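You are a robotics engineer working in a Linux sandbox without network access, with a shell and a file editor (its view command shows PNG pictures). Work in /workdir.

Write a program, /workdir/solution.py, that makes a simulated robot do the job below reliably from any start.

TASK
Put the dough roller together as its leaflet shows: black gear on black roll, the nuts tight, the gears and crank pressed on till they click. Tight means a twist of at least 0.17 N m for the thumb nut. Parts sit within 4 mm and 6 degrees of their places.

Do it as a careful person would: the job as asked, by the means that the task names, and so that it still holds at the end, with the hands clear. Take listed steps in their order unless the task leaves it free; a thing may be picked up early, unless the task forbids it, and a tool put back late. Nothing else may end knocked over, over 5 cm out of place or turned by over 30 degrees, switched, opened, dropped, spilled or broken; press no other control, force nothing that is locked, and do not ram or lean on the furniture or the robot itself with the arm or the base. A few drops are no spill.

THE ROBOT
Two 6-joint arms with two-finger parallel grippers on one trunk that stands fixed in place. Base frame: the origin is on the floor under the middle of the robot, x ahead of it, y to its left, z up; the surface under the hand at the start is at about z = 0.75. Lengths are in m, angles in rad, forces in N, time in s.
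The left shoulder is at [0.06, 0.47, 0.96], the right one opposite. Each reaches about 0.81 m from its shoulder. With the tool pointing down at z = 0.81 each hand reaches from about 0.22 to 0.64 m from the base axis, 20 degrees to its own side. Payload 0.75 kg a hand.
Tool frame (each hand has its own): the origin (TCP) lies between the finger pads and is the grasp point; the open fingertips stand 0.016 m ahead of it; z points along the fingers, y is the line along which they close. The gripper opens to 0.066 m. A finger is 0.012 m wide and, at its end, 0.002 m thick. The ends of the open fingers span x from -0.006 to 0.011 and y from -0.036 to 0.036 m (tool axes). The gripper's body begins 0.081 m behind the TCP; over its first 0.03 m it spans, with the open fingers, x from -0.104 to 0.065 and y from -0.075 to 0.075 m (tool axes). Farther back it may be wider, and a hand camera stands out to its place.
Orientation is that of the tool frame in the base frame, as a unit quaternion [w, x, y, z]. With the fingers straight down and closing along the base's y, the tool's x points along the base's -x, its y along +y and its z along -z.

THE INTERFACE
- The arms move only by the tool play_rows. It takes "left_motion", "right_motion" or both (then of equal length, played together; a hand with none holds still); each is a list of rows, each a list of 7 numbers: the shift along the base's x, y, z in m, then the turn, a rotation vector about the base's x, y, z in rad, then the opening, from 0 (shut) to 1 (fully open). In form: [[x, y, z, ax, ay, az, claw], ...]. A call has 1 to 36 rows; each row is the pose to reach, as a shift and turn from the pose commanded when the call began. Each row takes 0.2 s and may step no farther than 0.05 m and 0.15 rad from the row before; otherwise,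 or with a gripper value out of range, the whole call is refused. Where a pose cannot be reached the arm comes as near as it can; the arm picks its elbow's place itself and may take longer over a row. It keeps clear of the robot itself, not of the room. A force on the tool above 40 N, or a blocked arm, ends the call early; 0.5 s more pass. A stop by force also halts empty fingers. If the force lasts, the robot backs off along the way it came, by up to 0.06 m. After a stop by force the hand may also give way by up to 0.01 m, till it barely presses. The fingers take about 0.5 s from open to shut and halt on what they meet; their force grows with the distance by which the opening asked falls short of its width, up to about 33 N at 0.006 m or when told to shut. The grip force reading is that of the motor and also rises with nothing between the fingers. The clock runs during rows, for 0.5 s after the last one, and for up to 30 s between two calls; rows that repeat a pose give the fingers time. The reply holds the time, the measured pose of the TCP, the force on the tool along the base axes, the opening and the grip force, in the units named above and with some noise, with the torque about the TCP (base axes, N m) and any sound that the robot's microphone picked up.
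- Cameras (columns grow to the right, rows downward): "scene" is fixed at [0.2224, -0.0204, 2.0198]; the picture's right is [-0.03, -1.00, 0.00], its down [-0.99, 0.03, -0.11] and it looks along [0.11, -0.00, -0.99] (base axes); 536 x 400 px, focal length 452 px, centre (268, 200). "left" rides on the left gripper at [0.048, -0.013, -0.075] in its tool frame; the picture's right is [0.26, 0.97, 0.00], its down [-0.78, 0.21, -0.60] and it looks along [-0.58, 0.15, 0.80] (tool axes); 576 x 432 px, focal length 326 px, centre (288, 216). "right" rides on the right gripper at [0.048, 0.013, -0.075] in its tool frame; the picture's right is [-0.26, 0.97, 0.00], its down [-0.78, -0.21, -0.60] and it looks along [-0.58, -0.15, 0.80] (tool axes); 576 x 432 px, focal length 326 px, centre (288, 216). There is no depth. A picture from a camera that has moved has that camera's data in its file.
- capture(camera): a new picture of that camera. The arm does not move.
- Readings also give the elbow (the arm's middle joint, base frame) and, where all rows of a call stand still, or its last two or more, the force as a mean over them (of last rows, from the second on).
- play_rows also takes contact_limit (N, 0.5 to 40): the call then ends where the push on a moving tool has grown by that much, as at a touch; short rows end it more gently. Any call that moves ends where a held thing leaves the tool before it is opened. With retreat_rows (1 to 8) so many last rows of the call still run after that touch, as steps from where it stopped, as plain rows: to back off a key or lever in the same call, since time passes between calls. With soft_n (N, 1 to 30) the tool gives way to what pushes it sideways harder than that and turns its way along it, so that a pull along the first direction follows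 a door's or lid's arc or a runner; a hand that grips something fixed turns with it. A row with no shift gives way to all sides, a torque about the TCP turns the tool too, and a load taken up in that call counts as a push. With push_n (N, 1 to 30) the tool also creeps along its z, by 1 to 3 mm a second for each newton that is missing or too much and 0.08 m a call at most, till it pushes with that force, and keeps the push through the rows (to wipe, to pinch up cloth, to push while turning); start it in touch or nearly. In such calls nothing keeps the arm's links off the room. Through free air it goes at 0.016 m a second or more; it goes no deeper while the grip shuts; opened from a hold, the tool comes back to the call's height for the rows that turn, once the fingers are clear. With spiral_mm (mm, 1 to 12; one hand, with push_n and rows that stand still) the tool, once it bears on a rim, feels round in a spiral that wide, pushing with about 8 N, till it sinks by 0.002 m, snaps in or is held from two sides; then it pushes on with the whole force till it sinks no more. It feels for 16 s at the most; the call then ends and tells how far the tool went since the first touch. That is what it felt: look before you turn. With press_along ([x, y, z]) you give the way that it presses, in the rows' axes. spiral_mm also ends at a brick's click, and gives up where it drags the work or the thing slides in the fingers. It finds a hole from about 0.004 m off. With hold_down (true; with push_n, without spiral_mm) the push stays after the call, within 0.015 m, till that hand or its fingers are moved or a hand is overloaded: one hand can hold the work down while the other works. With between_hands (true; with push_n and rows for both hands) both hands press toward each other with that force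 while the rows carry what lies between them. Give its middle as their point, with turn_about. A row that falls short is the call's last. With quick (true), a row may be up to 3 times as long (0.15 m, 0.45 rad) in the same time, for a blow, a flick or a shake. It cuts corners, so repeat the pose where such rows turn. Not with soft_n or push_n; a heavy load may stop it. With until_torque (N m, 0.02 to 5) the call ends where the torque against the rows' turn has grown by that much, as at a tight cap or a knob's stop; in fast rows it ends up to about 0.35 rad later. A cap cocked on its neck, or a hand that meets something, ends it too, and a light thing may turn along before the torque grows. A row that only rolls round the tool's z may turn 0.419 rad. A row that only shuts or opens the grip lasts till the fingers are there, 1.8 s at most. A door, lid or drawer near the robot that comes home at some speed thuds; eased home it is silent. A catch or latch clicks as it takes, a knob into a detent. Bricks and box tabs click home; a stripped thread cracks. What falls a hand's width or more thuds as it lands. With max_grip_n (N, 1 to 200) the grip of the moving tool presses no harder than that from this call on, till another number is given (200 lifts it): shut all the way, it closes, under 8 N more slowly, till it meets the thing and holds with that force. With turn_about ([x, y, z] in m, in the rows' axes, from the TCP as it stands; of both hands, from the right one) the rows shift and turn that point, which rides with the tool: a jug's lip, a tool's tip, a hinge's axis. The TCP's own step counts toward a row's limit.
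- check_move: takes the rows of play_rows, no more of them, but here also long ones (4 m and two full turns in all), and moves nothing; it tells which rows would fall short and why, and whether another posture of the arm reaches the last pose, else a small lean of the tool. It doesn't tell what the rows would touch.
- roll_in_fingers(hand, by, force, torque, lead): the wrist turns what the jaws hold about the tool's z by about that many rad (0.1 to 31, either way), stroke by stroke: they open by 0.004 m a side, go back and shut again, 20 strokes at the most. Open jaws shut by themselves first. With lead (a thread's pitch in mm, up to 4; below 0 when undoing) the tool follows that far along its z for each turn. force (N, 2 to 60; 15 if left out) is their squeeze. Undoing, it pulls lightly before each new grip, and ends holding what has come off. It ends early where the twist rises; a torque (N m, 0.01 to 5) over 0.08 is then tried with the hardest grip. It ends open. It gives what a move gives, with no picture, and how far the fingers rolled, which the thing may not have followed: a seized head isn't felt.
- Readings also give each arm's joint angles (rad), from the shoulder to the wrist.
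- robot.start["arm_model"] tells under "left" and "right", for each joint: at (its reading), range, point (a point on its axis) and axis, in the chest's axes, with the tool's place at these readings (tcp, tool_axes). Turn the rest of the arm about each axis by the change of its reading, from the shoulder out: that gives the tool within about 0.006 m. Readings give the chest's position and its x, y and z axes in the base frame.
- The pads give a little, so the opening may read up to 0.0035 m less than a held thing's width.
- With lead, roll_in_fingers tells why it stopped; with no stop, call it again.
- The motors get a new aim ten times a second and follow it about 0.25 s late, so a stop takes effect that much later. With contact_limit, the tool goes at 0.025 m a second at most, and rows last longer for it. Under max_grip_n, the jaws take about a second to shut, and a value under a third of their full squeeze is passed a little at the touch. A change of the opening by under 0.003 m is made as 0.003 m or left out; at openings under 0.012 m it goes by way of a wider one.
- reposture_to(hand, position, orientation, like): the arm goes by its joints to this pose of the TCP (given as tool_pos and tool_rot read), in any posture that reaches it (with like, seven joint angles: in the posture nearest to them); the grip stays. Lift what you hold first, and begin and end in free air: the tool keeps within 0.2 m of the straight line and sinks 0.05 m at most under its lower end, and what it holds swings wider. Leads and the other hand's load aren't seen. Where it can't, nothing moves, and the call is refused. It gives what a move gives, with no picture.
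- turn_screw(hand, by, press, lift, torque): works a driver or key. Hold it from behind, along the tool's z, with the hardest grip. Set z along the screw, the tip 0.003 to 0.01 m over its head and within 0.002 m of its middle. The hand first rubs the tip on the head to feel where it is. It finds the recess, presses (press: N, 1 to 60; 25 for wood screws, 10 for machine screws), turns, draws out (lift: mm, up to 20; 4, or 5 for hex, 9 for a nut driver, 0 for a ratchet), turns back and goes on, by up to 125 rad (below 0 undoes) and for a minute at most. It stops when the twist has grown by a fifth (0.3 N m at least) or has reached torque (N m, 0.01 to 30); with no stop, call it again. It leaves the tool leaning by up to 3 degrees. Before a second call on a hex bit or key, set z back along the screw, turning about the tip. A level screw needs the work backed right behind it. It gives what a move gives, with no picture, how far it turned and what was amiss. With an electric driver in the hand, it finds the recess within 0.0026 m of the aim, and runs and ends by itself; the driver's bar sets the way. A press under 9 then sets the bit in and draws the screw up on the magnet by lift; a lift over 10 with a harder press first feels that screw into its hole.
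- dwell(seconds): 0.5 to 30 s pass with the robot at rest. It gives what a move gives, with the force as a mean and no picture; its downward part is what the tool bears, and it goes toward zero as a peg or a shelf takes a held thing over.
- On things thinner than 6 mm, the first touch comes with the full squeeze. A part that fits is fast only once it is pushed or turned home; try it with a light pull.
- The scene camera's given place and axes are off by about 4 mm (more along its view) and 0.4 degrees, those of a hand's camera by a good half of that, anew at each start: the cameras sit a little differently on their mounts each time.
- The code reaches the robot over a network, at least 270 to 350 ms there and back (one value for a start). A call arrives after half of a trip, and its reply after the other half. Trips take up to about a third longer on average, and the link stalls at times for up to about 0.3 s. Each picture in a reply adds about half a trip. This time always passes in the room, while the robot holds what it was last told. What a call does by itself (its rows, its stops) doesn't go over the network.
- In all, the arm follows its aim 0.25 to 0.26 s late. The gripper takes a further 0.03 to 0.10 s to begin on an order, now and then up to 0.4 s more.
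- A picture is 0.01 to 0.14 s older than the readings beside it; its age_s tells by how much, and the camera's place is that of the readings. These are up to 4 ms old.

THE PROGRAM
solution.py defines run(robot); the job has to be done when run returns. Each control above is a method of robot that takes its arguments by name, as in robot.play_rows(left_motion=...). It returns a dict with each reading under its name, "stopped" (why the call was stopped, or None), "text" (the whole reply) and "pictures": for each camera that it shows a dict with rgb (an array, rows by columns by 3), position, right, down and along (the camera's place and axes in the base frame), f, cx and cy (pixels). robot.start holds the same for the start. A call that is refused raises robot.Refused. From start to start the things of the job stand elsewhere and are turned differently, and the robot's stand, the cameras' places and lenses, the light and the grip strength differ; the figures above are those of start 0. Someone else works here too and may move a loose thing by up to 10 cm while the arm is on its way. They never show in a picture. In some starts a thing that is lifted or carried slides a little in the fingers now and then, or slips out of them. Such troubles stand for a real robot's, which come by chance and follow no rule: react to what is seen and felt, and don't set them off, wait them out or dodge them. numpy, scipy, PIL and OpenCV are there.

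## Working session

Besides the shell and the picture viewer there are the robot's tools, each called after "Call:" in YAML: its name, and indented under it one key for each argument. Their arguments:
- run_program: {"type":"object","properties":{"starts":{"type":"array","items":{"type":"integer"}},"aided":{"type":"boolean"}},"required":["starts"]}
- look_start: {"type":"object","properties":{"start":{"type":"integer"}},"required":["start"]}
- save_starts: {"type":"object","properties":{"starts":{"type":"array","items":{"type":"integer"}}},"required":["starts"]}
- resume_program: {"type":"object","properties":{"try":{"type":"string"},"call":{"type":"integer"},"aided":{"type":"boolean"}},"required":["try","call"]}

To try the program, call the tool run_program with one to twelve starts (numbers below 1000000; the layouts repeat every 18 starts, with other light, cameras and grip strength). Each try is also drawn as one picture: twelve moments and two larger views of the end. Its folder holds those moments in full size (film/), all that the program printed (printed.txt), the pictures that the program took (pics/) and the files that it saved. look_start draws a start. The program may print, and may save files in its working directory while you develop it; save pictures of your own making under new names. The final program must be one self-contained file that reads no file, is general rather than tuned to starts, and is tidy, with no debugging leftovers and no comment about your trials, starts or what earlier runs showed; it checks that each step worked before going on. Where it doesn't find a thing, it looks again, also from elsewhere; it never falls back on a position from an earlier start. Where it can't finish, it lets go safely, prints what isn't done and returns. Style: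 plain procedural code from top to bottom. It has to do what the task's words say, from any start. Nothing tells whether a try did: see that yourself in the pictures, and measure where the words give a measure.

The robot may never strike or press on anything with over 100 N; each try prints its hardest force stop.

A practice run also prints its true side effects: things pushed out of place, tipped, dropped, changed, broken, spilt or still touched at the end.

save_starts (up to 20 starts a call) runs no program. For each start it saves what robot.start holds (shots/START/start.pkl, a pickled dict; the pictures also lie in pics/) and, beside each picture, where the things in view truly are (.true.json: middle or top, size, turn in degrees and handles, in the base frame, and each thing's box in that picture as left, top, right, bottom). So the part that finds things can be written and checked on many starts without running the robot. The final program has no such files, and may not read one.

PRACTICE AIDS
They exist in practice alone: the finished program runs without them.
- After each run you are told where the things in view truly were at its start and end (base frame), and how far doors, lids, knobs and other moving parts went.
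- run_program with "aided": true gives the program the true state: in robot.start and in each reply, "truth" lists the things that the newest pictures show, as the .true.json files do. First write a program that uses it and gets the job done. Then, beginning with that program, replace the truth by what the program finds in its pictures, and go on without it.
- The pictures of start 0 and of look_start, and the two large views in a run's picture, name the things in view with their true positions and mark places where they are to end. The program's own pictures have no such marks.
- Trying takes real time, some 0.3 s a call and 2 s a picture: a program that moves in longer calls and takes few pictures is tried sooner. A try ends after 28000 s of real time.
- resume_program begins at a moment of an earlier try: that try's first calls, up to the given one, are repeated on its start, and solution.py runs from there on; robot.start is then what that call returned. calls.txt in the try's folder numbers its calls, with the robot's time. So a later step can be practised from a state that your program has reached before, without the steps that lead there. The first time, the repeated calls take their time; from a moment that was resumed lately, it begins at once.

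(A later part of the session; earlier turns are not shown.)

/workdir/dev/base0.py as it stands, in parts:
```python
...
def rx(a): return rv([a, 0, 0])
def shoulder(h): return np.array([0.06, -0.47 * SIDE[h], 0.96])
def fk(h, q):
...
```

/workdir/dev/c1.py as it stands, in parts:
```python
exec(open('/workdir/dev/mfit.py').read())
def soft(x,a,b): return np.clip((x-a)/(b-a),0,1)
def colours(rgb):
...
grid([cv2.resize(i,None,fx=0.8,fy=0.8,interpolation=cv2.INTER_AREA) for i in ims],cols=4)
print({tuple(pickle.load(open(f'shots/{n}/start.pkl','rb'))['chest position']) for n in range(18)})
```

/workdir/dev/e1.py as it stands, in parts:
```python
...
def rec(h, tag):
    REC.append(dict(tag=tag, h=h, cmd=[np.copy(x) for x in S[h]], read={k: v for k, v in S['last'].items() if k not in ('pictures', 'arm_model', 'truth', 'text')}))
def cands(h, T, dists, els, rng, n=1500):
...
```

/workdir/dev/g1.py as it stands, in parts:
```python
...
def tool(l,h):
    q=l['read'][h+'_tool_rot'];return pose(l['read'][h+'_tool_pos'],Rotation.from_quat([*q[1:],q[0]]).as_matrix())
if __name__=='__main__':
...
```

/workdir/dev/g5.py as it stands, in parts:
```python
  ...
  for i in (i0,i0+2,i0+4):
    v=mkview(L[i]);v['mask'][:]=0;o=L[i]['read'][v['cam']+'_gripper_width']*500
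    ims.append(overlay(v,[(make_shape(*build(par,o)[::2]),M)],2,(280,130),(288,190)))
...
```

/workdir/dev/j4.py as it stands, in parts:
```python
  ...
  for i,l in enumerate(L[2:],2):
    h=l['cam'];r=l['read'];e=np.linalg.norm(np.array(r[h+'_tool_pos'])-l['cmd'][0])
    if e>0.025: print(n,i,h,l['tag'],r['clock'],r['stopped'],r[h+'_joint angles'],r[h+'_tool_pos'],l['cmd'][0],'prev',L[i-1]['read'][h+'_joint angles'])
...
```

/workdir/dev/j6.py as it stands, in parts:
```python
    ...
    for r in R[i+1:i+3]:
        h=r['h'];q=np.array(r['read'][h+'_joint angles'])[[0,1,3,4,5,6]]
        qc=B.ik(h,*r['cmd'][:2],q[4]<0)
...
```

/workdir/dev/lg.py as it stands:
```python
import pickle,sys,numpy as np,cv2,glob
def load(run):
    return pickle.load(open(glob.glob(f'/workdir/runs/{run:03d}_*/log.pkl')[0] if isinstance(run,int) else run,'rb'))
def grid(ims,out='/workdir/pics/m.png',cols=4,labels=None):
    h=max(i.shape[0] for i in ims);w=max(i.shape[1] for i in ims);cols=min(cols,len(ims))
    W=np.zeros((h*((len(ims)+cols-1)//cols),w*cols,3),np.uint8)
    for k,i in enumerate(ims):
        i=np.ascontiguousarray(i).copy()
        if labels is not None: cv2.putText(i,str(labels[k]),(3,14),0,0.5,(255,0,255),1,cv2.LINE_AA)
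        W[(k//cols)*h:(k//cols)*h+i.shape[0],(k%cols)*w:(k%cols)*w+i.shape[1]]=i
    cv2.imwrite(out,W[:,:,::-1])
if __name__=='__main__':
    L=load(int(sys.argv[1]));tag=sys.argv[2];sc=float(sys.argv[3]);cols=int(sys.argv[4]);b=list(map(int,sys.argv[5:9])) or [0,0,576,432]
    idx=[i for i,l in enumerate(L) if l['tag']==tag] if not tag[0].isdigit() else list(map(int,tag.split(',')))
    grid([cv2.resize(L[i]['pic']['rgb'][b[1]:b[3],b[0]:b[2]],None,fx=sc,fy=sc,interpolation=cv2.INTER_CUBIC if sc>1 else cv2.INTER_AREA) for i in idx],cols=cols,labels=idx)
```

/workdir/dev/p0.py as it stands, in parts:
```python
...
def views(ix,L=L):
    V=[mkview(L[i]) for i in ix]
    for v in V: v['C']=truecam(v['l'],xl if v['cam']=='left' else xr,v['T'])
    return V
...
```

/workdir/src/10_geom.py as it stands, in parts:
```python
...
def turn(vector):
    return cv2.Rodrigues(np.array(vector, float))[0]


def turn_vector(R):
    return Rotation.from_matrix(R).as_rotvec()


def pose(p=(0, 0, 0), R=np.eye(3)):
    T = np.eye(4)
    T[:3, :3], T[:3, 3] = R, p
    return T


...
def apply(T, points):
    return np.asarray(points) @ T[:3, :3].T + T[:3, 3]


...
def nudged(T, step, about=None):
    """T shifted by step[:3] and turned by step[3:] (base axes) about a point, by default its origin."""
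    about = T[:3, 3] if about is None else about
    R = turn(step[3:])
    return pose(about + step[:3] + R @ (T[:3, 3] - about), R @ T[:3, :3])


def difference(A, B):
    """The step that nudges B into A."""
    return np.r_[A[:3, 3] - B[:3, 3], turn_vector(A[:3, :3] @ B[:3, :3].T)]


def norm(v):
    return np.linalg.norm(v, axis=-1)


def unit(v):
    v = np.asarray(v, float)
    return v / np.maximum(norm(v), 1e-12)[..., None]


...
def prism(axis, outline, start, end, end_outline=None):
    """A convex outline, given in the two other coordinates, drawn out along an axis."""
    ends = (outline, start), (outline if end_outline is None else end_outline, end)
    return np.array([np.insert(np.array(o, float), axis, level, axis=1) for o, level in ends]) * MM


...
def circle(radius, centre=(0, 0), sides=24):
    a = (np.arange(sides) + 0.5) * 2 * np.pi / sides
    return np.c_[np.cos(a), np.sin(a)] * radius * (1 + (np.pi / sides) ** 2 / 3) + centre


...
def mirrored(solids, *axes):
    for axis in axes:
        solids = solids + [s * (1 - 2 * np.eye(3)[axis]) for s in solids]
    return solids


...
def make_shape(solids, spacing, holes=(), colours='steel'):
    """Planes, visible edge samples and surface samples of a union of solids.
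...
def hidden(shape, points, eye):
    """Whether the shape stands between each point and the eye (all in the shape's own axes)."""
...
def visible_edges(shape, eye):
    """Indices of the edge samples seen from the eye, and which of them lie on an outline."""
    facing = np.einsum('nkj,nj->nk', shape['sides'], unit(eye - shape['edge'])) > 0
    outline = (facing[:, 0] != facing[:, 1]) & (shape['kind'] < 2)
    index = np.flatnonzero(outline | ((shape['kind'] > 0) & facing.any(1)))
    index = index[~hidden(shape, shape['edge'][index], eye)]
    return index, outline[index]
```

View /workdir/pics/m.png

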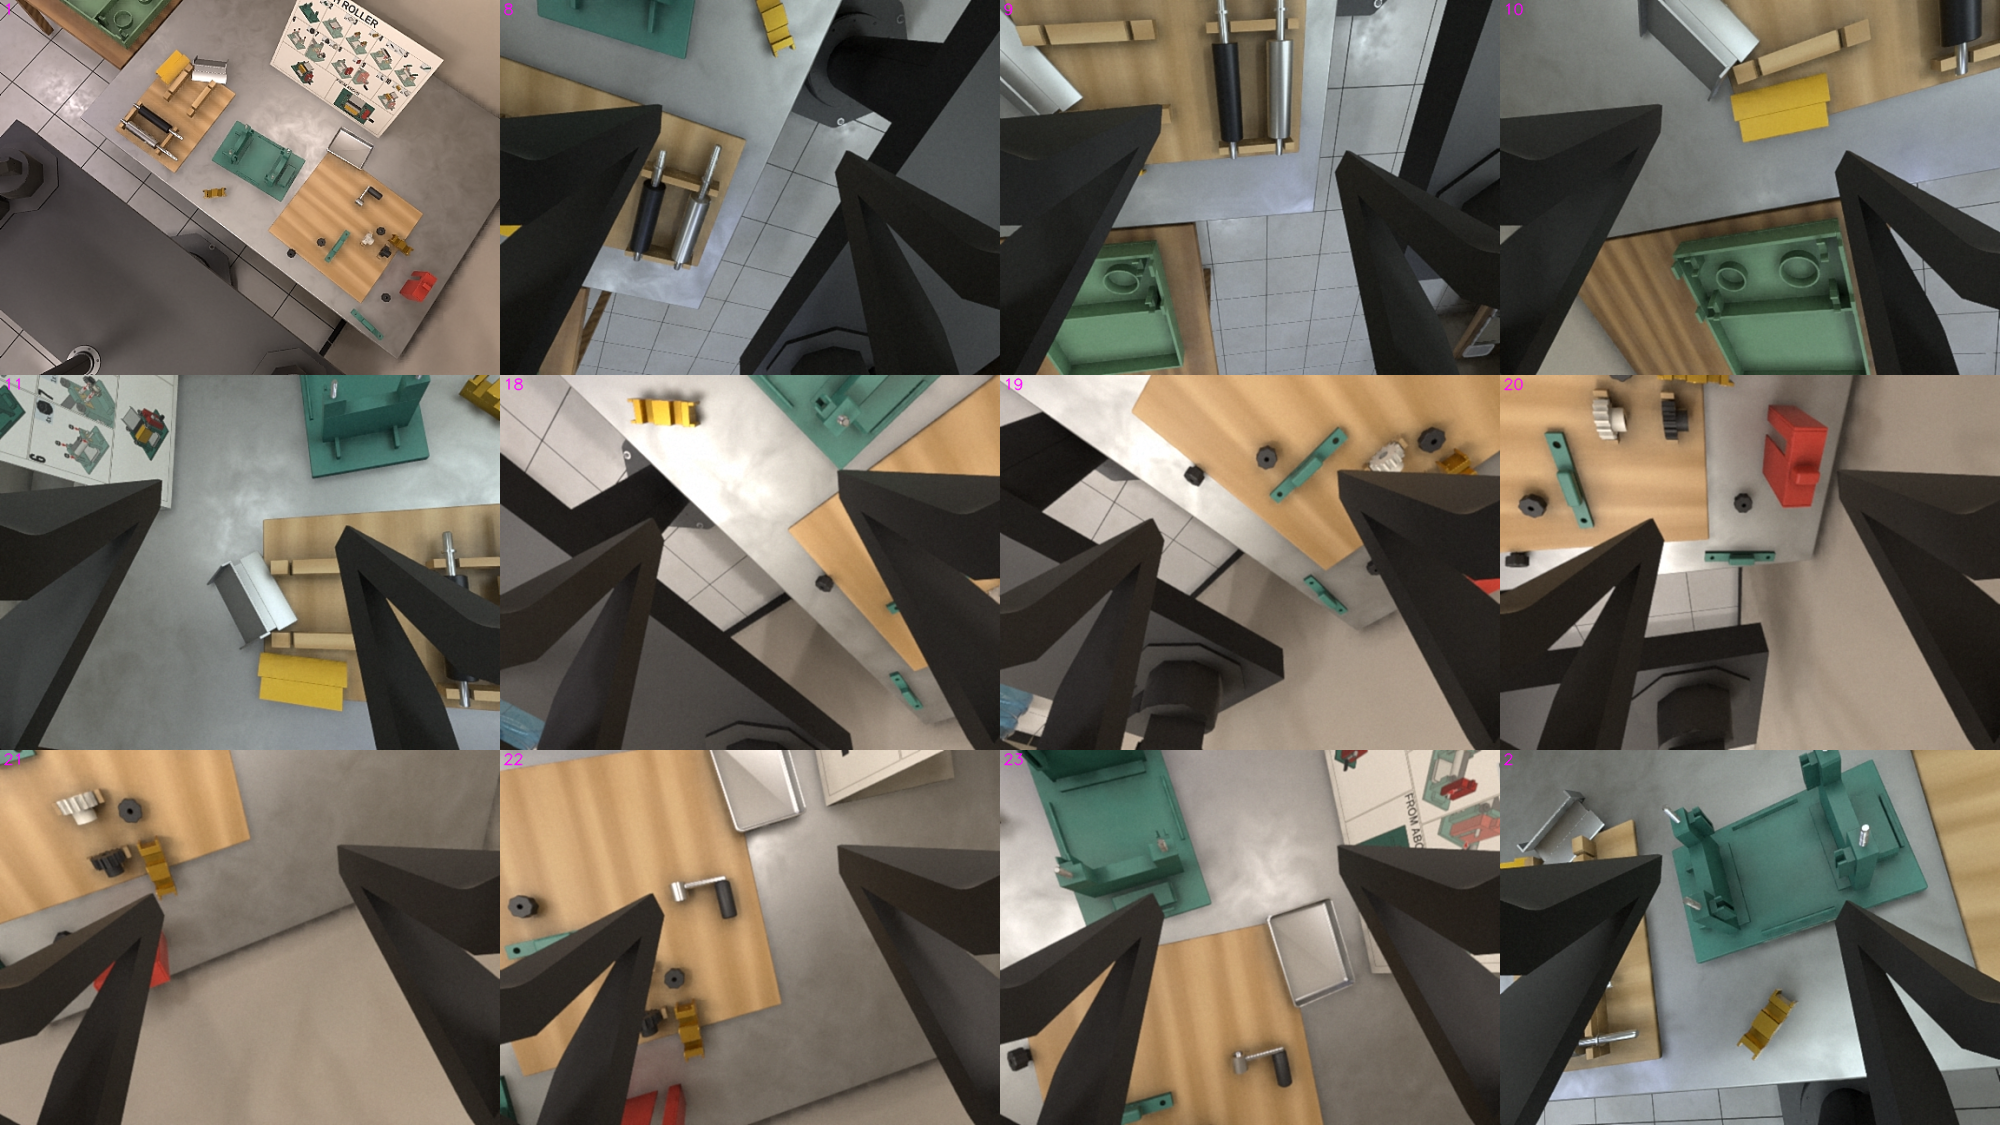

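```bash
cd /workdir
cat > src/20_parts.py <<'E'


# ---------------------------------------------------------------- what the things look like
# All parts are drawn in the frame's axes: x along the rolls toward the gears, y toward the idler roll, z up.

TABLE_Z = 0.75
BOARD_Z = 0.758
KINDS = {}


def define(name, solids, colours, spacing, holes=(), rests=(EZ,), tilts=(), yaw_step=10, round_about=None, twofold=False):
    """rests: which way is up when the thing lies still; tilts: by how many degrees it may lean from there."""
    KINDS[name] = dict(make_shape(solids, spacing, holes, colours), name=name, rests=unit(rests), tilts=tilts,
                       yaw_step=yaw_step, round_about=round_about, twofold=twofold, probes={},
                       tint=colours if isinstance(colours, str) else colours[0])


def define_frame():
    teal = [box(-125, 125, -75, 75, 0.5, 11.5), box(116.2, 119.3, -30, 30, 12, 18),
            prism(0, [(-35, 12), (35, 12), (35, 19), (32.4, 26), (-32.4, 26), (-35, 19)], 86.7, 111)]
    teal += mirrored([box(62.2, 78, -55, 55, 12, 66), box(49, 52.6, -50, 50, 12, 16)], 0)
    teal += mirrored([box(-40, 40, 63.4, 67, 12, 15), box(-108, -78, 34, 39, 12, 24)], 1)
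    teal += mirrored([prism(0, [(30.2, 66), (55, 66), (55, 92), (31.9, 92), (30.2, 90.3)], 62.2, 78),
                      box(56, 62.2, 40.2, 52.1, 56.4, 86), box(49.3, 56, 43.7, 48.5, 56.4, 60.5),
                      prism(0, [(40.2, 56.4), (43.7, 56.4), (43.7, 85), (41.7, 88), (40.2, 88)], 49.3, 56),
                      prism(0, [(52.1, 56.4), (48.5, 56.4), (48.5, 85), (50.6, 88), (52.1, 88)], 49.3, 56)], 0, 1)
    studs = mirrored([rod(2, 3, 92, 113.7, (70.1, 44.1), sides=12)], 0, 1)
    define('frame', teal + studs, ['teal'] * len(teal) + ['steel'] * 4, 3.5, yaw_step=4)


def define_parts():
    ring = np.array([(47, -58.8), (47, 58.8), (43.8, 62), (-43.8, 62), (-47, 58.8), (-47, -58.8), (-43.8, -62), (43.8, -62)])
    inner = ring * (45.6 / 47, 60.6 / 62)
    walls = [prism(2, [ring[i - 1], ring[i], inner[i], inner[i - 1]], 1.4, 18) for i in range(8)]
    define('tray', [prism(2, ring, 0, 1.4)] + walls, 'steel', 3, tilts=(8, 16), yaw_step=6, twofold=True)

    lugs = [prism(0, [(-10.1, 13), (10.1, 13), (10.1, 24.7), (8.8, 26), (-8.8, 26), (-10.1, 24.7)], -11.5, 11.5)]
    lugs += mirrored([prism(0, [(21, 13), (29.6, 13), (29.6, 26), (22.3, 26), (21, 24.7)], -11.5, 11.5)], 1)
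    define('block', [box(-11.5, 11.5, -29.6, 29.6, 0, 13)] + lugs + mirrored([box(8.6, 11.5, 29.6, 35, 0, 26)], 0, 1),
           'yellow', 1.5, rests=(EZ, EX, -EZ), tilts=(13, 26), twofold=True)

    for name, colour, end in (('drive roll', 'steel', 137.5), ('idler roll', 'black', 109.5)):
        define(name, [rod(0, 15, -56, 56), rod(0, 5, -81.7, end - 1.3), rod(0, 7.3, 84.5, 87), rod(0, 5, end - 1.3, end, end_radius=3.7),
                      rod(0, 5, -81.7, -83, end_radius=3.7)], [colour] + ['steel'] * 4, 2.5, tilts=(8,), yaw_step=4, round_about=EX)

    define('bar', [box(-8, 8, -55, 55, 0, 8), box(-6, 6, -20, 20, 8, 20)], 'teal', 1.5, rests=(EZ, EX, -EZ), tilts=(10, 20),
           holes=[(2, 3.5, z, (0, y), facing) for y in (-44.1, 44.1) for z, facing in ((0, -1), (8, 1))], yaw_step=7.5, twofold=True)

    define('nut', [rod(2, 11.9, 5, 17, sides=8), rod(2, 8, 0, 5)], 'black', 1, holes=[(2, 3.3, 17, (0, 0), 1), (2, 3.3, 0, (0, 0), -1)],
           rests=(EZ, EX, -EZ), tilts=(20, 40), yaw_step=15, round_about=EZ)

    for colour in ('white', 'black'):
        define(colour + ' gear', [rod(0, 16.8, 0, 12), rod(0, 9, 12, 24)], colour, 1.2, rests=(EZ, EX, -EX), tilts=(20,),
               holes=[(0, 5.2, 24, (0, 0), 1), (0, 5.2, 0, (0, 0), -1)], round_about=EX)

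    cover = [box(-15.7, 15.7, -39, 39, 94, 96.5), box(-9, 11, -5.7, 5.7, 96.5, 113), box(13.2, 15.7, -36.5, -23.3, 0, 94),
             box(13.2, 15.7, -8.2, 36.5, 0, 94), box(13.2, 15.7, -23.3, -8.2, 79.5, 94)]
    define('cover', cover + mirrored([box(-15.7, 15.7, 36.5, 39, 0, 94)], 1), 'red', 2.5, rests=(EZ, EX, -EX, EY, -EY), tilts=(12,))

    define('crank', [rod(0, 9.6, 10.5, 54, (0, -52)), rod(0, 9.9, 0, 20.5), box(5, 9.5, -7, 7, -58, 0)], ['black', 'steel', 'steel'], 1.5,
           holes=[(0, 5.2, 20.5, (0, 0), 1), (0, 5.2, 0, (0, 0), -1)], rests=(EY, -EY), tilts=(12, 24))

    plate = [box(-55, 55, -1.9, 1.9, 0, 28.6)]
    define('guard', plate + [box(-50, 50, -1.9, 1.9, 28.6, 52), box(-50, 50, -1.9, 26, 52, 56)], 'yellow', 2.5,
           rests=((0, -52, 24), EY, -EZ, EZ), tilts=(12, 24))

    slope = [(-25.2, 42.7), (31.3, 72.2)]
    rails = mirrored([prism(0, slope + [(31.3, 86.4), (-25.2, 56.9)], 50.2, 52.7)], 0)
    define('chute', plate + [box(-50, 50, -1.8, 1.8, 28.6, 56.5), prism(0, slope + [(31.3, 75.2), (-25.2, 45.7)], -50.2, 50.2)] + rails,
           'steel', 2.5, rests=((0, -72.2, 29.5), (0, 42.7, 23.4), (0, 29.5, -56.5), EZ), tilts=(12, 24))


def define_fingers():
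    def section(x0, x1, y0, y1):
        return [(x0, y0), (x1, y0), (x1, y1), (x0, y1)]
    tip, waist, root = section(-1.7, 8.1, 0, 1.64), section(-20.9, 16.9, 5.4, 24.3), section(-32, 28, 6, 30)
    define('finger', [prism(2, waist, -30, 16.6, tip), prism(2, root, -58, -30, waist)], 'black', 1.5)


define_frame()
define_parts()
define_fingers()
E
cat > src/30_kinematics.py <<'E'


# ---------------------------------------------------------------- the arms' geometry

LOW = np.array([-3.054, -1.815, 0.196, -3.054, -1.832, -3.054])
HIGH = np.array([3.054, 1.2217, 3.106, 3.054, 2.199, 3.054])
LINKS = np.array([[0, 0, 0], [0.0595, 0, 0.3], [0, 0, 0.2], [0, 0, 0.1], [0, 0, 0.1048], [0, 0, 0.095]])
# Spread of what is calibrated: joint offsets, bending under load, play in the gears, and the tool's seat.
CALIBRATION_SPREAD = np.r_[[0.03] * 6, 0.003, 0.003, 0.005, 0.02, 0.02, 0.02, [0.005] * 6, [0.0007] * 3, [0.004] * 3]
ARMS = {}


def turns(axis, angles):
    """Turns about one of the coordinate axes, for an array of angles."""
    R = np.zeros(np.shape(angles) + (3, 3))
    i, j = (axis + 1) % 3, (axis + 2) % 3
    R[..., axis, axis] = 1
    R[..., i, i] = R[..., j, j] = np.cos(angles)
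    R[..., j, i] = np.sin(angles)
    R[..., i, j] = -R[..., j, i]
    return R


def poses(p, R):
    T = np.zeros(np.broadcast_shapes(np.shape(p)[:-1], np.shape(R)[:-2]) + (4, 4))
    T[..., :3, :3], T[..., :3, 3], T[..., 3, 3] = R, p, 1
    return T


def chain(arm, q):
    """The flange pose and the joints' places and axes, for joint angles of any array shape."""
    p, R, places, axes = np.zeros(q.shape[:-1] + (3,)) + arm['shoulder'], np.eye(3), [], []
    for j, axis in enumerate((2, 1, 1, 2, 1, 2)):
        sign = arm['side'] if axis == 2 else 1
        R = R @ turns(axis, sign * q[..., j])
        places.append(p)
        axes.append(sign * R[..., axis])
        p = p + R @ LINKS[j]
    return poses(p, R), np.stack(places, -2), np.stack(axes, -2)


def gravity_load(arm, q):
    """The torque that the arm's weight puts on each joint."""
    T, P, A = chain(arm, q)
    masses = ((0.8, 0.35 * P[..., 1, :] + 0.65 * P[..., 2, :]), (0.3, P[..., 2:4, :].mean(-2)), (0.4, P[..., 3:5, :].mean(-2)),
              (0.1, P[..., 4:6, :].mean(-2)), (0.6, T[..., :3, :] @ (-0.01, 0, -0.11, 1)))
    load = np.zeros(q.shape)
    for last, (mass, centre) in enumerate(masses, 1):
        load += (np.arange(6) <= last) * np.sum(A * np.cross(centre[..., None, :] - P, -9.81 * mass * EZ), -1)
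    return load


def joint_error(arm, q):
    """True joint angles less their readings."""
    x, load = arm['calibration'], gravity_load(arm, q)
    return x[:6] + x[6:12] * load + x[12:18] * np.tanh(load / 0.05)


def tool_seat(arm):
    return pose(arm['calibration'][18:21], turn(arm['calibration'][21:]))


def tool_pose(arm, q):
    """Where the tool truly is at these joint readings."""
    return chain(arm, q + joint_error(arm, q))[0] @ tool_seat(arm)


def postures(arm, tools):
    """Joint readings for tool poses, with the wrist bent either way: (n, 2, 6); NaN where out of reach."""
    T = np.reshape(tools, (-1, 4, 4)) @ inv(tool_seat(arm))
    wrist = T[:, :3, 3] - 0.1998 * T[:, :3, 2] - arm['shoulder']
    upper, fore, kink = np.hypot(0.0595, 0.3), 0.3, np.arctan2(0.0595, 0.3)
    cosine = (norm(wrist) ** 2 - upper ** 2 - fore ** 2) / (2 * upper * fore)
    bend = np.arccos(np.clip(cosine, -1, 1))
    yaw = np.arctan2(wrist[:, 1], wrist[:, 0])
    lift = np.arctan2(norm(wrist[:, :2]), wrist[:, 2]) - np.arctan2(fore * np.sin(bend), upper + fore * np.cos(bend)) - kink
    M = np.swapaxes(turns(2, yaw) @ turns(1, lift + bend + kink), 1, 2) @ T[:, :3, :3]
    s = arm['side']
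    q = np.stack([np.c_[s * yaw, lift, bend + kink, s * np.arctan2(k * M[:, 1, 2], k * M[:, 0, 2]),
                        k * np.arccos(np.clip(M[:, 2, 2], -1, 1)), s * np.arctan2(k * M[:, 2, 1], -k * M[:, 2, 0])] for k in (1, -1)], 1)
    q = q - joint_error(arm, q - joint_error(arm, q))
    q[(cosine > 0.995)[:, None] | np.any((q < LOW + 0.06) | (q > HIGH - 0.06), -1)] = np.nan
    return q


def jacobian(arm, q, point):
    """How a point that rides on the tool shifts and turns with each joint."""
    _, P, A = chain(arm, q)
    return np.c_[np.cross(A, point - P), A].T


def joints_at(arm, q, flange, spreads):
    """Joint readings, which come rounded, sharpened by the reading of the flange's pose."""
    T = chain(arm, q)[0]
    J = jacobian(arm, q, T[:3, 3]) / spreads[1:, None]
    return q + np.linalg.solve(J.T @ J + np.eye(6) / spreads[0] ** 2, J.T @ (difference(flange, T) / spreads[1:]))


def camera_as_given(picture):
    u, _, v = np.linalg.svd(np.array([picture['right'], picture['down'], picture['along']]).T)
    return pose(picture['position'], u @ v)


def take_readings(reply):
    for hand, arm in ARMS.items():
        w, x, y, z = reply[hand + '_tool_rot']
        flange = pose(reply[hand + '_tool_pos'], Rotation.from_quat([x, y, z, w]).as_matrix())
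        q = np.delete(reply[hand + '_joint angles'], 2)
        arm.update(q=joints_at(arm, q, flange, np.array([5e-4] + [5e-5] * 3 + [1e-3] * 3)), width=reply[hand + '_gripper_width'])


def set_up_arms(start):
    for hand, s in (('left', -1), ('right', 1)):
        u, _, v = np.linalg.svd([[-0.2565 * s, -0.7754, -0.577], [0.9665, -0.2055 * s, -0.1533 * s], [0, -0.597, 0.8022]])
        ARMS[hand] = dict(hand=hand, side=s, shoulder=np.array([0.06, -0.47 * s, 0.96]), calibration=np.zeros(24),
                          mount=pose((0.0476, 0.0128 * s, -0.0745), u @ v), held=None)
    take_readings(start)
    for hand, arm in ARMS.items():
        arm['given mount'] = inv(chain(arm, arm['q'])[0]) @ camera_as_given(start['pictures'][hand])
E
cat > src/40_vision.py <<'E'


# ---------------------------------------------------------------- pictures

THINGS = []
CASTS = {}
DIRECTIONS = unit([(np.cos(2.39996 * k) * np.sqrt(1 - z * z), np.sin(2.39996 * k) * np.sqrt(1 - z * z), z)
                   for k, z in enumerate(np.linspace(-0.995, 0.995, 200))])


def project(view, points):
    """Pixels and depths of points in the base frame."""
    P = (points - view['T'][:3, 3]) @ view['T'][:3, :3]
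    return P[..., :2] / np.maximum(P[..., 2:], 1e-3) * view['f'] + view['centre'], P[..., 2]


def pixels(image, uv):
    uv = np.asarray(uv, np.float32)
    grid = uv if uv.ndim == 3 else uv[None]
    return cv2.remap(image, grid, None, cv2.INTER_LINEAR).reshape(uv.shape[:-1] + image.shape[2:])


def in_sight(view, points):
    """Whether points lie in the part of the picture that the robot itself leaves free."""
    uv, depth = project(view, points)
    ij = np.clip(uv + 0.5, 0, np.array(view['free'].shape[::-1]) - 1).astype(int)
    return (view['free'][ij[..., 1], ij[..., 0]] > 0) & (depth > 0.02)


def finger_poses(tool, width):
    """The second finger is the mirror image of the first."""
    return [tool @ np.diag([1, s, 1, 1]) @ pose((0, width / 2, 0)) for s in (1, -1)]


def paint_over(view, image, points, margin):
    """Blanks the convex outline of some points."""
    uv, depth = project(view, points)
    if np.sum(depth > 0.004) > 2:
        hull = cv2.convexHull(np.clip(uv[depth > 0.004], -5000, 5000).round().astype(np.int32))
        cv2.fillConvexPoly(image, hull, 0)
        cv2.polylines(image, [hull], True, 0, 2 * margin + 1)


def make_view(camera, picture):
    """A picture with its colour cast taken out, its camera's true pose and a mask of what is not robot."""
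    view = dict(arm=ARMS.get(camera), f=picture['f'], centre=np.array([picture['cx'], picture['cy']]) - 0.5,
                T=camera_as_given(picture), spread=(4 * MM, 0.007))
    view['free'] = np.pad(np.full(np.array(picture['rgb'].shape[:2]) - 6, 255, np.uint8), 3)
    if view['arm']:
        arm = view['arm']
        arm['q'] = joints_at(arm, arm['q'], view['T'] @ inv(arm['given mount']), np.array([3e-3] + [5e-5] * 3 + [2e-4] * 3))
        view.update(q=arm['q'], width=arm['width'], spread=(0.7 * MM, 0.003))
        view['T'] = tool_pose(arm, arm['q']) @ arm['mount']
        for T in finger_poses(tool_pose(arm, arm['q']), arm['width']):
            for solid in range(2):
                paint_over(view, view['free'], apply(T, KINDS['finger']['edge'][KINDS['finger']['source'][:, 0] == solid]), 4)
    for arm in ARMS.values():
        if arm is not view['arm']:
            centres, radii = arm_balls(arm, arm['q'])
            for (u, v), depth, radius in zip(*project(view, centres), radii):
                if depth > radius + 0.02 and abs(u) + abs(v) < 5000:
                    cv2.circle(view['free'], (int(u), int(v)), int(1.1 * view['f'] * radius / depth), 0, -1)
    rgb = picture['rgb'].astype(np.float32) + 8
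    logs = np.log(cv2.blur(rgb, (4, 4))[::4, ::4][view['free'][::4, ::4] > 0])
    tints, cast = logs - logs.mean(1, keepdims=True), CASTS.get(camera, np.zeros(3))
    for window in (0.12, 0.07) if camera in CASTS else (0.25, 0.12, 0.07):
        grey = (norm(tints - cast) < window) & (logs.mean(1) > 4.2)
        cast = np.median(tints[grey], 0) if grey.sum() > 200 else cast
    CASTS.setdefault(camera, cast)
    view['image'] = np.clip(cv2.GaussianBlur(np.sqrt(rgb / np.exp(cast)) * 15, (0, 0), 0.7) + 0.5, 0, 255).astype(np.uint8)
    view['level'] = np.exp(np.percentile(logs.mean(1), 65))
    return view


def arm_balls(arm, q):
    """Balls that roughly fill the arm and its gripper."""
    T, P, _ = chain(arm, q)
    shares = np.linspace(0, 1, 7)[:, None]
    links = [P[..., None, a, :] * (1 - shares) + P[..., None, b, :] * shares for a, b in ((1, 2), (2, 4))]
    hand = np.array([(0, 0, -0.15, 1), (0, 0.045, -0.09, 1), (0, -0.045, -0.09, 1), (0.04, 0, -0.09, 1), (-0.065, 0, -0.125, 1),
                     (0, 0.03, -0.04, 1), (0, -0.03, -0.04, 1), (0, 0, -0.01, 1)])
    return np.concatenate(links + [hand @ np.swapaxes(T[..., :3, :], -1, -2)], -2), np.r_[[0.055] * 7, [0.045] * 12, [0.04] * 3]


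def colour_share(view, samples, colour):
    """How far (0 to 1) samples of the picture show this colour."""
    def ramp(x, none, full):
        return np.clip((x - none) / (full - none), 0, 1)

    def hue_near(middle, width):
        return ramp(np.abs((hue - middle + 180) % 360 - 180), 1.4 * width, 0.7 * width)
    rgb = np.maximum((samples.astype(np.float32).reshape(-1, 1, 3) / 15) ** 2 - 5, 1) / np.float32(view['level'])
    hue, saturation, value = np.moveaxis(cv2.cvtColor(rgb, cv2.COLOR_RGB2HSV).reshape(samples.shape), -1, 0)
    if colour == 'teal':
        return hue_near(168, 25) * ramp(saturation, 0.1, 0.25)
    if colour == 'red':
        return hue_near(2, 14) * ramp(saturation, 0.35, 0.5)
    if colour == 'yellow':
        return hue_near(44, 14) * ramp(saturation, 0.55, 0.72)
    if colour == 'wood':
        return hue_near(33, 14) * ramp(saturation, 0.15, 0.3) * ramp(saturation, 0.75, 0.6)
    if colour == 'black':
        return ramp(value, 0.7, 0.4) * ramp(saturation, 0.45, 0.3)
    if colour == 'white':
        return ramp(value, 0.9, 1.3) * ramp(saturation, 0.3, 0.18)
    return ramp(saturation, 0.3, 0.15)


def edge_strength(slope):
    return slope ** 2 / (slope ** 2 + 2.5 ** 2)


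def unblocked(view, points, others):
    """Whether the camera has a free sight of each point, past the robot and past other things."""
    free, eye = in_sight(view, points), view['T'][:3, 3]
    for thing in others:
        back, shape = inv(thing['T']), thing['shape']
        rays, towards = unit(points - eye), apply(thing['T'], shape['middle']) - eye
        near = free & (norm(np.cross(rays, towards)) < shape['radius'])
        if near.any():
            free[near] = ~hidden(shape, apply(back, points[near]), apply(back, eye))
    return free


# ---------------------------------------------------------------- searching a picture for a shape

def evenly(index, count):
    return index[np.linspace(0, len(index) - 1, count).astype(int)] if len(index) else np.zeros(count, int)


def colour_probes(shape, eye, edges, margin):
    """Points that should show the shape's main colour, and points just beside its outline that should not."""
    skin = np.flatnonzero((shape['colour'] == shape['tint']) & (np.sum(shape['normal'] * unit(eye - shape['skin']), 1) > 0.25))
    skin = shape['skin'][evenly(skin, 120)]
    edges = evenly(edges, 80)
    across = unit(np.cross(shape['tangent'][edges], eye - shape['edge'][edges])) * margin
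    beside = np.vstack([shape['edge'][edges] + across, shape['edge'][edges] - across])
    far = beside + unit(beside - eye) * 2 * shape['radius']
    return skin[evenly(np.flatnonzero(~hidden(shape, skin, eye)), 40)], beside[evenly(np.flatnonzero(~hidden(shape, far, eye)), 30)]


def probes(shape, direction):
    """What to look for from one of the set directions: 90 edge points, their ways, 40 points inside and 30 outside."""
    if direction not in shape['probes']:
        eye = shape['middle'] + DIRECTIONS[direction] * max(0.3, 3 * shape['radius'])
        index, outline = visible_edges(shape, eye)
        edges = evenly(np.sort(np.r_[index, index[outline]]), 90)
        inside, outside = colour_probes(shape, eye, index[outline], max(3 * MM, 0.12 * shape['radius']))
        shape['probes'][direction] = np.vstack([shape['edge'][edges], inside, outside,
                                                shape['edge'][edges] + MM * shape['tangent'][edges]]).astype(np.float32)
    return shape['probes'][direction]


def evidence_maps(view, near, size, colour):
    """The picture as the virtual camera near sees it: eight maps of edges by their direction, and one of the colour."""
    grid = np.stack(np.meshgrid(np.arange(size), np.arange(size)), -1)
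    rays = np.dstack([(grid - near['centre']) / near['f'], np.ones((size, size))])
    uv = project(view, apply(near['T'], rays))[0]
    shrink = view['f'] / near['f']
    image = pixels(cv2.GaussianBlur(view['image'], (0, 0), 0.3 * shrink) if shrink > 1.5 else view['image'], uv).astype(np.float32)
    free = cv2.erode(pixels(view['free'], uv), np.ones((3, 3))) > 200
    dx, dy = cv2.Sobel(image, -1, 1, 0) / 8, cv2.Sobel(image, -1, 0, 1) / 8
    xx, xy, yy = (dx * dx).mean(2), (dx * dy).mean(2), (dy * dy).mean(2)
    strength, angle = edge_strength(np.sqrt(np.hypot(xx - yy, 2 * xy))) * free, np.arctan2(2 * xy, xx - yy)
    maps = []
    for k in range(8):
        edges = cv2.GaussianBlur(cv2.dilate(strength * np.maximum(-np.cos(angle - k * np.pi / 4), 0) ** 2, np.ones((2, 2)), anchor=(0, 0)), (0, 0), 0.9)
        edges = cv2.blur(edges, (2, 2))
        maps.append(edges - 0.7 * cv2.blur(edges, (15, 15)) + 0.1 * ~free)
    maps.append(np.where(free, cv2.GaussianBlur(colour_share(view, image, colour), (0, 0), 0.8), 0.5))
    return np.array(maps, np.float32)


def scan(view, shape, guesses, reach, count):
    """The best of many guessed poses, each tried at all shifts across the line of sight up to reach: [(score, pose)]."""
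    eye = view['T'][:3, 3]
    middles = guesses[:, :3, :] @ np.r_[shape['middle'], 1]
    along, distance = unit(middles.mean(0) - eye), norm(middles - eye).min()
    across = unit(np.cross(view['T'][:3, 1], along))
    pixel = max(distance / view['f'], shape['radius'] / (28 if shape['radius'] < 0.1 else 60))
    shift = int(reach / pixel) + 1
    half = int(1.3 * shape['radius'] / pixel) + 4
    near = dict(T=pose(eye, np.c_[across, np.cross(along, across), along]), f=distance / pixel, centre=np.full(2, half + shift))
    maps = evidence_maps(view, near, 2 * (half + shift) + 1, shape['tint'])
    windows = np.lib.stride_tricks.sliding_window_view(maps, (2 * shift + 1,) * 2, (1, 2))
    weight = 0.3 if shape['tint'] in ('steel', 'white') else 0.6
    weights = np.r_[[1 / 90] * 90, [weight / 40] * 40, [-weight / 30] * 30].astype(np.float32)
    directions = np.argmax(np.einsum('nji,nj->ni', guesses[:, :3, :3], eye - middles) @ DIRECTIONS.T, 1)
    found = []
    for direction in np.unique(directions):
        batch = guesses[directions == direction]
        uv = project(near, probes(shape, direction) @ np.swapaxes(batch[:, :3, :3], 1, 2) + batch[:, None, :3, 3])[0]
        ways = uv[:, 160:] - uv[:, :90]
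        channels = np.c_[np.round(np.arctan2(ways[..., 1], ways[..., 0]) / (np.pi / 8)).astype(int) % 8, np.full((len(batch), 70), 8)]
        corners = np.clip(np.round(uv[:, :160]).astype(int) - shift, 0, 2 * half)
        for T, channel, corner in zip(batch, channels, corners):
            scores = weights @ windows[channel, corner[:, 1], corner[:, 0]].reshape(160, -1)
            found.append((scores.max(), T, np.array(divmod(scores.argmax(), 2 * shift + 1))[::-1] - shift))
    best = []
    for score, T, offset in sorted(found, key=lambda f: -f[0])[:40 * count]:
        T = nudged(T, np.r_[0, 0, 0, np.cross(along, unit(near['T'][:3, :3] @ np.r_[offset / near['f'], 1]))], eye)
        if len(best) < count and all(mismatch(shape, T, other) > 4 * pixel for _, other in best):
            best.append((score, T))
    return best


def aligned(shape, T, like):
    """Of the poses that look the same as T, the one nearest to like."""
    if shape['round_about'] is not None:
        a, b = like[:3, :3] @ shape['round_about'], T[:3, :3] @ shape['round_about']
        axis = np.cross(a, b)
        return pose(T[:3, 3], turn(unit(axis + 1e-9 * like[:3, 1]) * np.arctan2(norm(axis), a @ b)) @ like[:3, :3])
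    if shape['twofold'] and np.sum(T[:3, :2] * like[:3, :2]) < 0:
        return T @ np.diag([-1, -1, 1, 1])
    return T


def mismatch(shape, T, other):
    """How far the shape's corners lie apart between two poses, at the most."""
    return norm(apply(aligned(shape, T, other), shape['corners']) - apply(other, shape['corners'])).max()


# ---------------------------------------------------------------- fitting a shape's edges to pictures

def edges_in_view(view, shape, T, others):
    eye = apply(inv(T), view['T'][:3, 3])
    index, outline = visible_edges(shape, eye)
    keep = unblocked(view, apply(T, shape['edge'][index]), others)
    keep &= norm(np.cross(shape['tangent'][index], unit(eye - shape['edge'][index]))) > 0.25
    index, outline = index[keep], outline[keep]
    gap = np.median(norm(np.diff(project(view, apply(T, shape['edge'][index]))[0], axis=0))) if len(index) > 1 else 3
    pick = evenly(np.arange(len(index)), min(len(index), 500, int(len(index) * gap / 3) + 1)) if len(index) else []
    return index[pick], outline[pick]


def edge_matches(view, shape, T, index, reach):
    """For each edge sample: the three strongest edges across it (offset, weight), and how it moves with the pose."""
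    points = apply(T, shape['edge'][index])
    uv, depth = project(view, points)
    along = unit(project(view, points + shape['tangent'][index] @ T[:3, :3].T * 1e-4)[0] - uv)
    across = along[:, ::-1] * (-1, 1)
    steps = np.arange(-reach - 1, reach + 1.1, 0.5)
    grid = uv[:, None] + across[:, None] * steps[:, None]
    profile = sum(pixels(view['image'], grid + k * along[:, None]).astype(np.float32) for k in (-1.5, 0, 1.5)) / 3
    slope = np.sqrt(np.mean((profile[:, 2:] - profile[:, :-2]) ** 2, 2)) * (pixels(view['free'], grid[:, 1:-1]) > 0)
    before, here, after = slope[:, :-2], slope[:, 1:-1], slope[:, 2:]
    weights = np.where((here > before) & (here >= after), edge_strength(here) * (0.3 + 0.7 * here / (here.max(1, keepdims=True) + 1e-6)), 0)
    offsets = steps[2:-2] + np.clip(0.25 * (before - after) / np.minimum(before - 2 * here + after, -1e-6), -0.5, 0.5)
    best = np.argsort(-weights, 1)[:, :3]
    push = np.c_[across, -np.sum(across * (uv - view['centre']), 1) / view['f']] * (view['f'] / depth[:, None]) @ view['T'][:3, :3].T
    return np.take_along_axis(offsets, best, 1), np.take_along_axis(weights, best, 1), np.c_[push, np.cross(points - T[:3, 3], push)]


def camera_doubt(view, point, scale=1):
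    """Covariance of a pose at this point that comes from the doubt about the camera's own pose."""
    lever = np.eye(6)
    lever[:3, 3:] = np.cross(point - view['T'][:3, 3], np.eye(3))
    return lever @ np.diag(np.repeat(view['spread'], 3) ** 2) @ lever.T * scale ** 2


def belief(spreads, R=np.eye(3)):
    """The information matrix of a pose with these spreads (three shifts, three turns) along the axes R."""
    A = np.kron(np.eye(2), R)
    return A @ np.diag(np.array(spreads, float) ** -2) @ A.T


def fit(views, shape, T, prior, reaches=(6, 4, 3, 2), others=(), doubt=1, expected=None):
    """Refines a pose on the edges in some views. Each view may see it a little shifted, as its camera's pose is not exact."""
    expected = T if expected is None else expected
    seen, n = [T] * len(views), len(views)
    links = [np.linalg.inv(camera_doubt(view, T[:3, 3], doubt)) for view in views]
    for step, reach in enumerate(reaches):
        if step % 2 == 0:
            samples = [edges_in_view(view, shape, S, others)[0] for view, S in zip(views, seen)]
        matches = [edge_matches(view, shape, S, index, reach) if len(index) > 4 else None for view, S, index in zip(views, seen, samples)]
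        base, pull = np.zeros((n + 1, 6, n + 1, 6)), np.zeros((n + 1, 6))
        base[n, :, n], pull[n] = prior + sum(links), prior @ difference(expected, T)
        for k, link in enumerate(links):
            base[k, :, k], base[k, :, n], base[n, :, k] = link, -link, -link
            pull[k] = link @ difference(T, seen[k])
            pull[n] -= pull[k]
        x = np.zeros((n + 1, 6))
        for width in np.maximum(reach * np.array([0.6, 0.45, 0.3, 0.25]), 0.7):
            H, g, informations = base.copy(), pull.copy(), np.zeros((n, 6, 6))
            for k, match in enumerate(matches):
                if match:
                    offsets, weights, J = match
                    shares = weights * np.exp(-0.5 * ((offsets - (J @ x[k])[:, None]) / width) ** 2)
                    shares *= 0.4 / (shares.sum(1, keepdims=True) + 0.3)
                    informations[k] = J.T * shares.sum(1) @ J
                    H[k, :, k] += informations[k]
                    g[k] += J.T @ np.sum(shares * offsets, 1)
            x = np.linalg.solve(H.reshape(6 * n + 6, -1), g.ravel()).reshape(-1, 6)
        T, seen = nudged(T, x[n]), [nudged(S, move) for S, move in zip(seen, x)]
    hits = [np.max(m[1] * np.exp(-0.5 * (m[0] - (m[2] @ move)[:, None]) ** 2), 1) if m else np.zeros(0) for m, move in zip(matches, x)]
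    return dict(T=T, seen=seen, informations=informations, counts=np.array([len(h) for h in hits]),
                edges=np.array([h.mean() if len(h) else 0 for h in hits]))


def colour_fit(view, shape, T, others):
    """How much of the shape's colour lies inside its outline, and how much beside it."""
    eye = apply(inv(T), view['T'][:3, 3])
    index, outline = visible_edges(shape, eye)
    shares = []
    for points in colour_probes(shape, eye, index[outline], 3.5 * norm(eye) / view['f']):
        points = apply(T, points)
        points = points[unblocked(view, points, others)]
        shares.append(colour_share(view, pixels(view['image'], project(view, points)[0]), shape['tint']).mean() if len(points) > 3 else 0.5)
    return shares
E
cat > dev/lib.py <<'E'
import sys,glob,time,pickle; sys.path.insert(0,'/workdir/dev')
for f in sorted(glob.glob('/workdir/src/*.py')): exec(compile(open(f).read(),f,'exec'))
from lg import load,grid
np.set_printoptions(precision=2,suppress=True,linewidth=170)
def show(view,items,sc=1,size=None,centre=None,others=(),cols=((255,0,255),(0,255,0),(0,200,255))):
    im=np.clip((view['image']/15.)**2-8,0,255);im=(255*(im/255)**0.8).astype(np.uint8)
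    im[view['free']==0]=im[view['free']==0]*[1,0.8,0.8]
    if size is None: o=np.zeros(2);size=im.shape[1::-1]
    else:
        if centre is None: centre=project(view,apply(items[0][1],items[0][0]['middle']))[0]
        o=np.array(centre)-np.array(size)/2
    im=cv2.warpAffine(im,np.array([[sc,0,-o[0]*sc],[0,sc,-o[1]*sc]]),(int(size[0]*sc),int(size[1]*sc)),flags=cv2.INTER_CUBIC)
    for it in items:
        sh,T=it[:2];idx=edges_in_view(view,sh,T,[t for t in others if t['T'] is not T])[0]
        if len(idx)==0: continue
        for p in (project(view,apply(T,sh['edge'][idx]))[0]-o)*sc: cv2.circle(im,tuple(int(x) for x in np.round(p*16)),int(8+3*min(sc,2)),cols[it[2] if len(it)>2 else 0],-1,cv2.LINE_AA,4)
    return im
def views11(n):
    L=load(f'/workdir/runs/011_start{n}/log.pkl');CASTS.clear();THINGS.clear();set_up_arms(L[0]['start']);return L
def view_of(l):
    take_readings(l['read']);return make_view(l['cam'],l['pic'])
E
cat > dev/t1.py <<'E'
exec(open('/workdir/dev/lib.py').read())
print({k:(len(s['edge']),len(s['skin']),len(s['planes'])) for k,s in KINDS.items()})
ims=[]
for n in range(0,9):
    L=views11(n);t=time.process_time();v=view_of(L[1]);sh=KINDS['frame']
    tr=L[1]['truth'][0]
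    G=poses(np.array(tr['centre'])*[1,1,0]+[0.01,-0.015,0.75],turns(2,np.radians(np.arange(-130,-50,4))))
    b=scan(v,sh,G,0.05,2);t1=time.process_time()
    T=b[0][1]
    r=fit([v],sh,T,belief([.01,.01,.01,.01,.01,.1]),(3,2,2))
    print(n,[round(x[0],2) for x in b],r['edges'],r['T'][:3,3]*1000,np.degrees(turn_vector(r['T'][:3,:3])),tr['centre'],tr['yaw'],np.round(colour_fit(v,sh,r['seen'][0],()),2),round(t1-t,2),round(time.process_time()-t1,2))
    if n in(0,5): ims.append(show(v,[(sh,r['seen'][0])]));ims.append(show(view_of(L[3]),[(sh,r['T'])]))
grid(ims,cols=2)
E
python3 dev/t1.py
```

```text
{'frame': (2619, 5370, 256), 'tray': (733, 1871, 58), 'block': (745, 1738, 52), 'drive roll': (2293, 1098, 130), 'idler roll': (2029, 1036, 130), 'bar': (611, 1342, 12), 'nut': (526, 917, 36), 'white gear': (828, 1145, 52), 'black gear': (828, 1145, 52), 'cover': (789, 2163, 42), 'crank': (1390, 1371, 58), 'guard': (400, 1284, 18), 'chute': (820, 2088, 30), 'finger': (445, 1753, 12)}
0 [np.float32(0.89), np.float32(0.88)] [0.72] [461.05  47.47 748.83] [  0.61   0.23 -89.3 ] [0.452, 0.04, 0.807] -89.0 [0.97 0.  ] 0.05 0.05
1 [np.float32(0.83), np.float32(0.73)] [0.7] [572.05  19.74 749.46] [ -0.09   0.56 -83.41] [0.577, 0.015, 0.807] -84.0 [0.89 0.  ] 0.08 0.05
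2 [np.float32(0.85), np.float32(0.83)] [0.63] [462.12  50.51 751.88] [  0.2    0.64 -88.01] [0.462, 0.05, 0.807] -88.0 [0.99 0.01] 0.04 0.05
3 [np.float32(0.77), np.float32(0.68)] [0.69] [529.37  38.74 743.79] [  0.4    0.48 -90.01] [0.525, 0.04, 0.807] -90.0 [0.94 0.02] 0.12 0.05
4 [np.float32(0.89), np.float32(0.76)] [0.73] [455.92 -14.95 747.77] [ -0.64   0.45 -85.13] [0.467, -0.006, 0.807] -85.0 [0.98 0.01] 0.05 0.06
5 [np.float32(0.89), np.float32(0.77)] [0.71] [516.61 -23.28 751.29] [  0.06   0.79 -84.36] [0.522, -0.029, 0.807] -84.0 [0.96 0.01] 0.05 0.06
6 [np.float32(0.84), np.float32(0.84)] [0.65] [511.43  51.1  748.19] [ -0.11   0.43 -88.93] [0.51, 0.052, 0.807] -89.0 [0.98 0.  ] 0.06 0.06
7 [np.float32(0.85), np.float32(0.8)] [0.68] [455.26  55.27 744.87] [  0.1    0.76 -95.1 ] [0.464, 0.044, 0.807] -96.0 [0.98 0.01] 0.07 0.06
8 [np.float32(0.87), np.float32(0.85)] [0.69] [468.55  51.79 749.18] [  0.17   0.16 -89.6 ] [0.458, 0.047, 0.807] -90.0 [0.97 0.  ] 0.05 0.06
```

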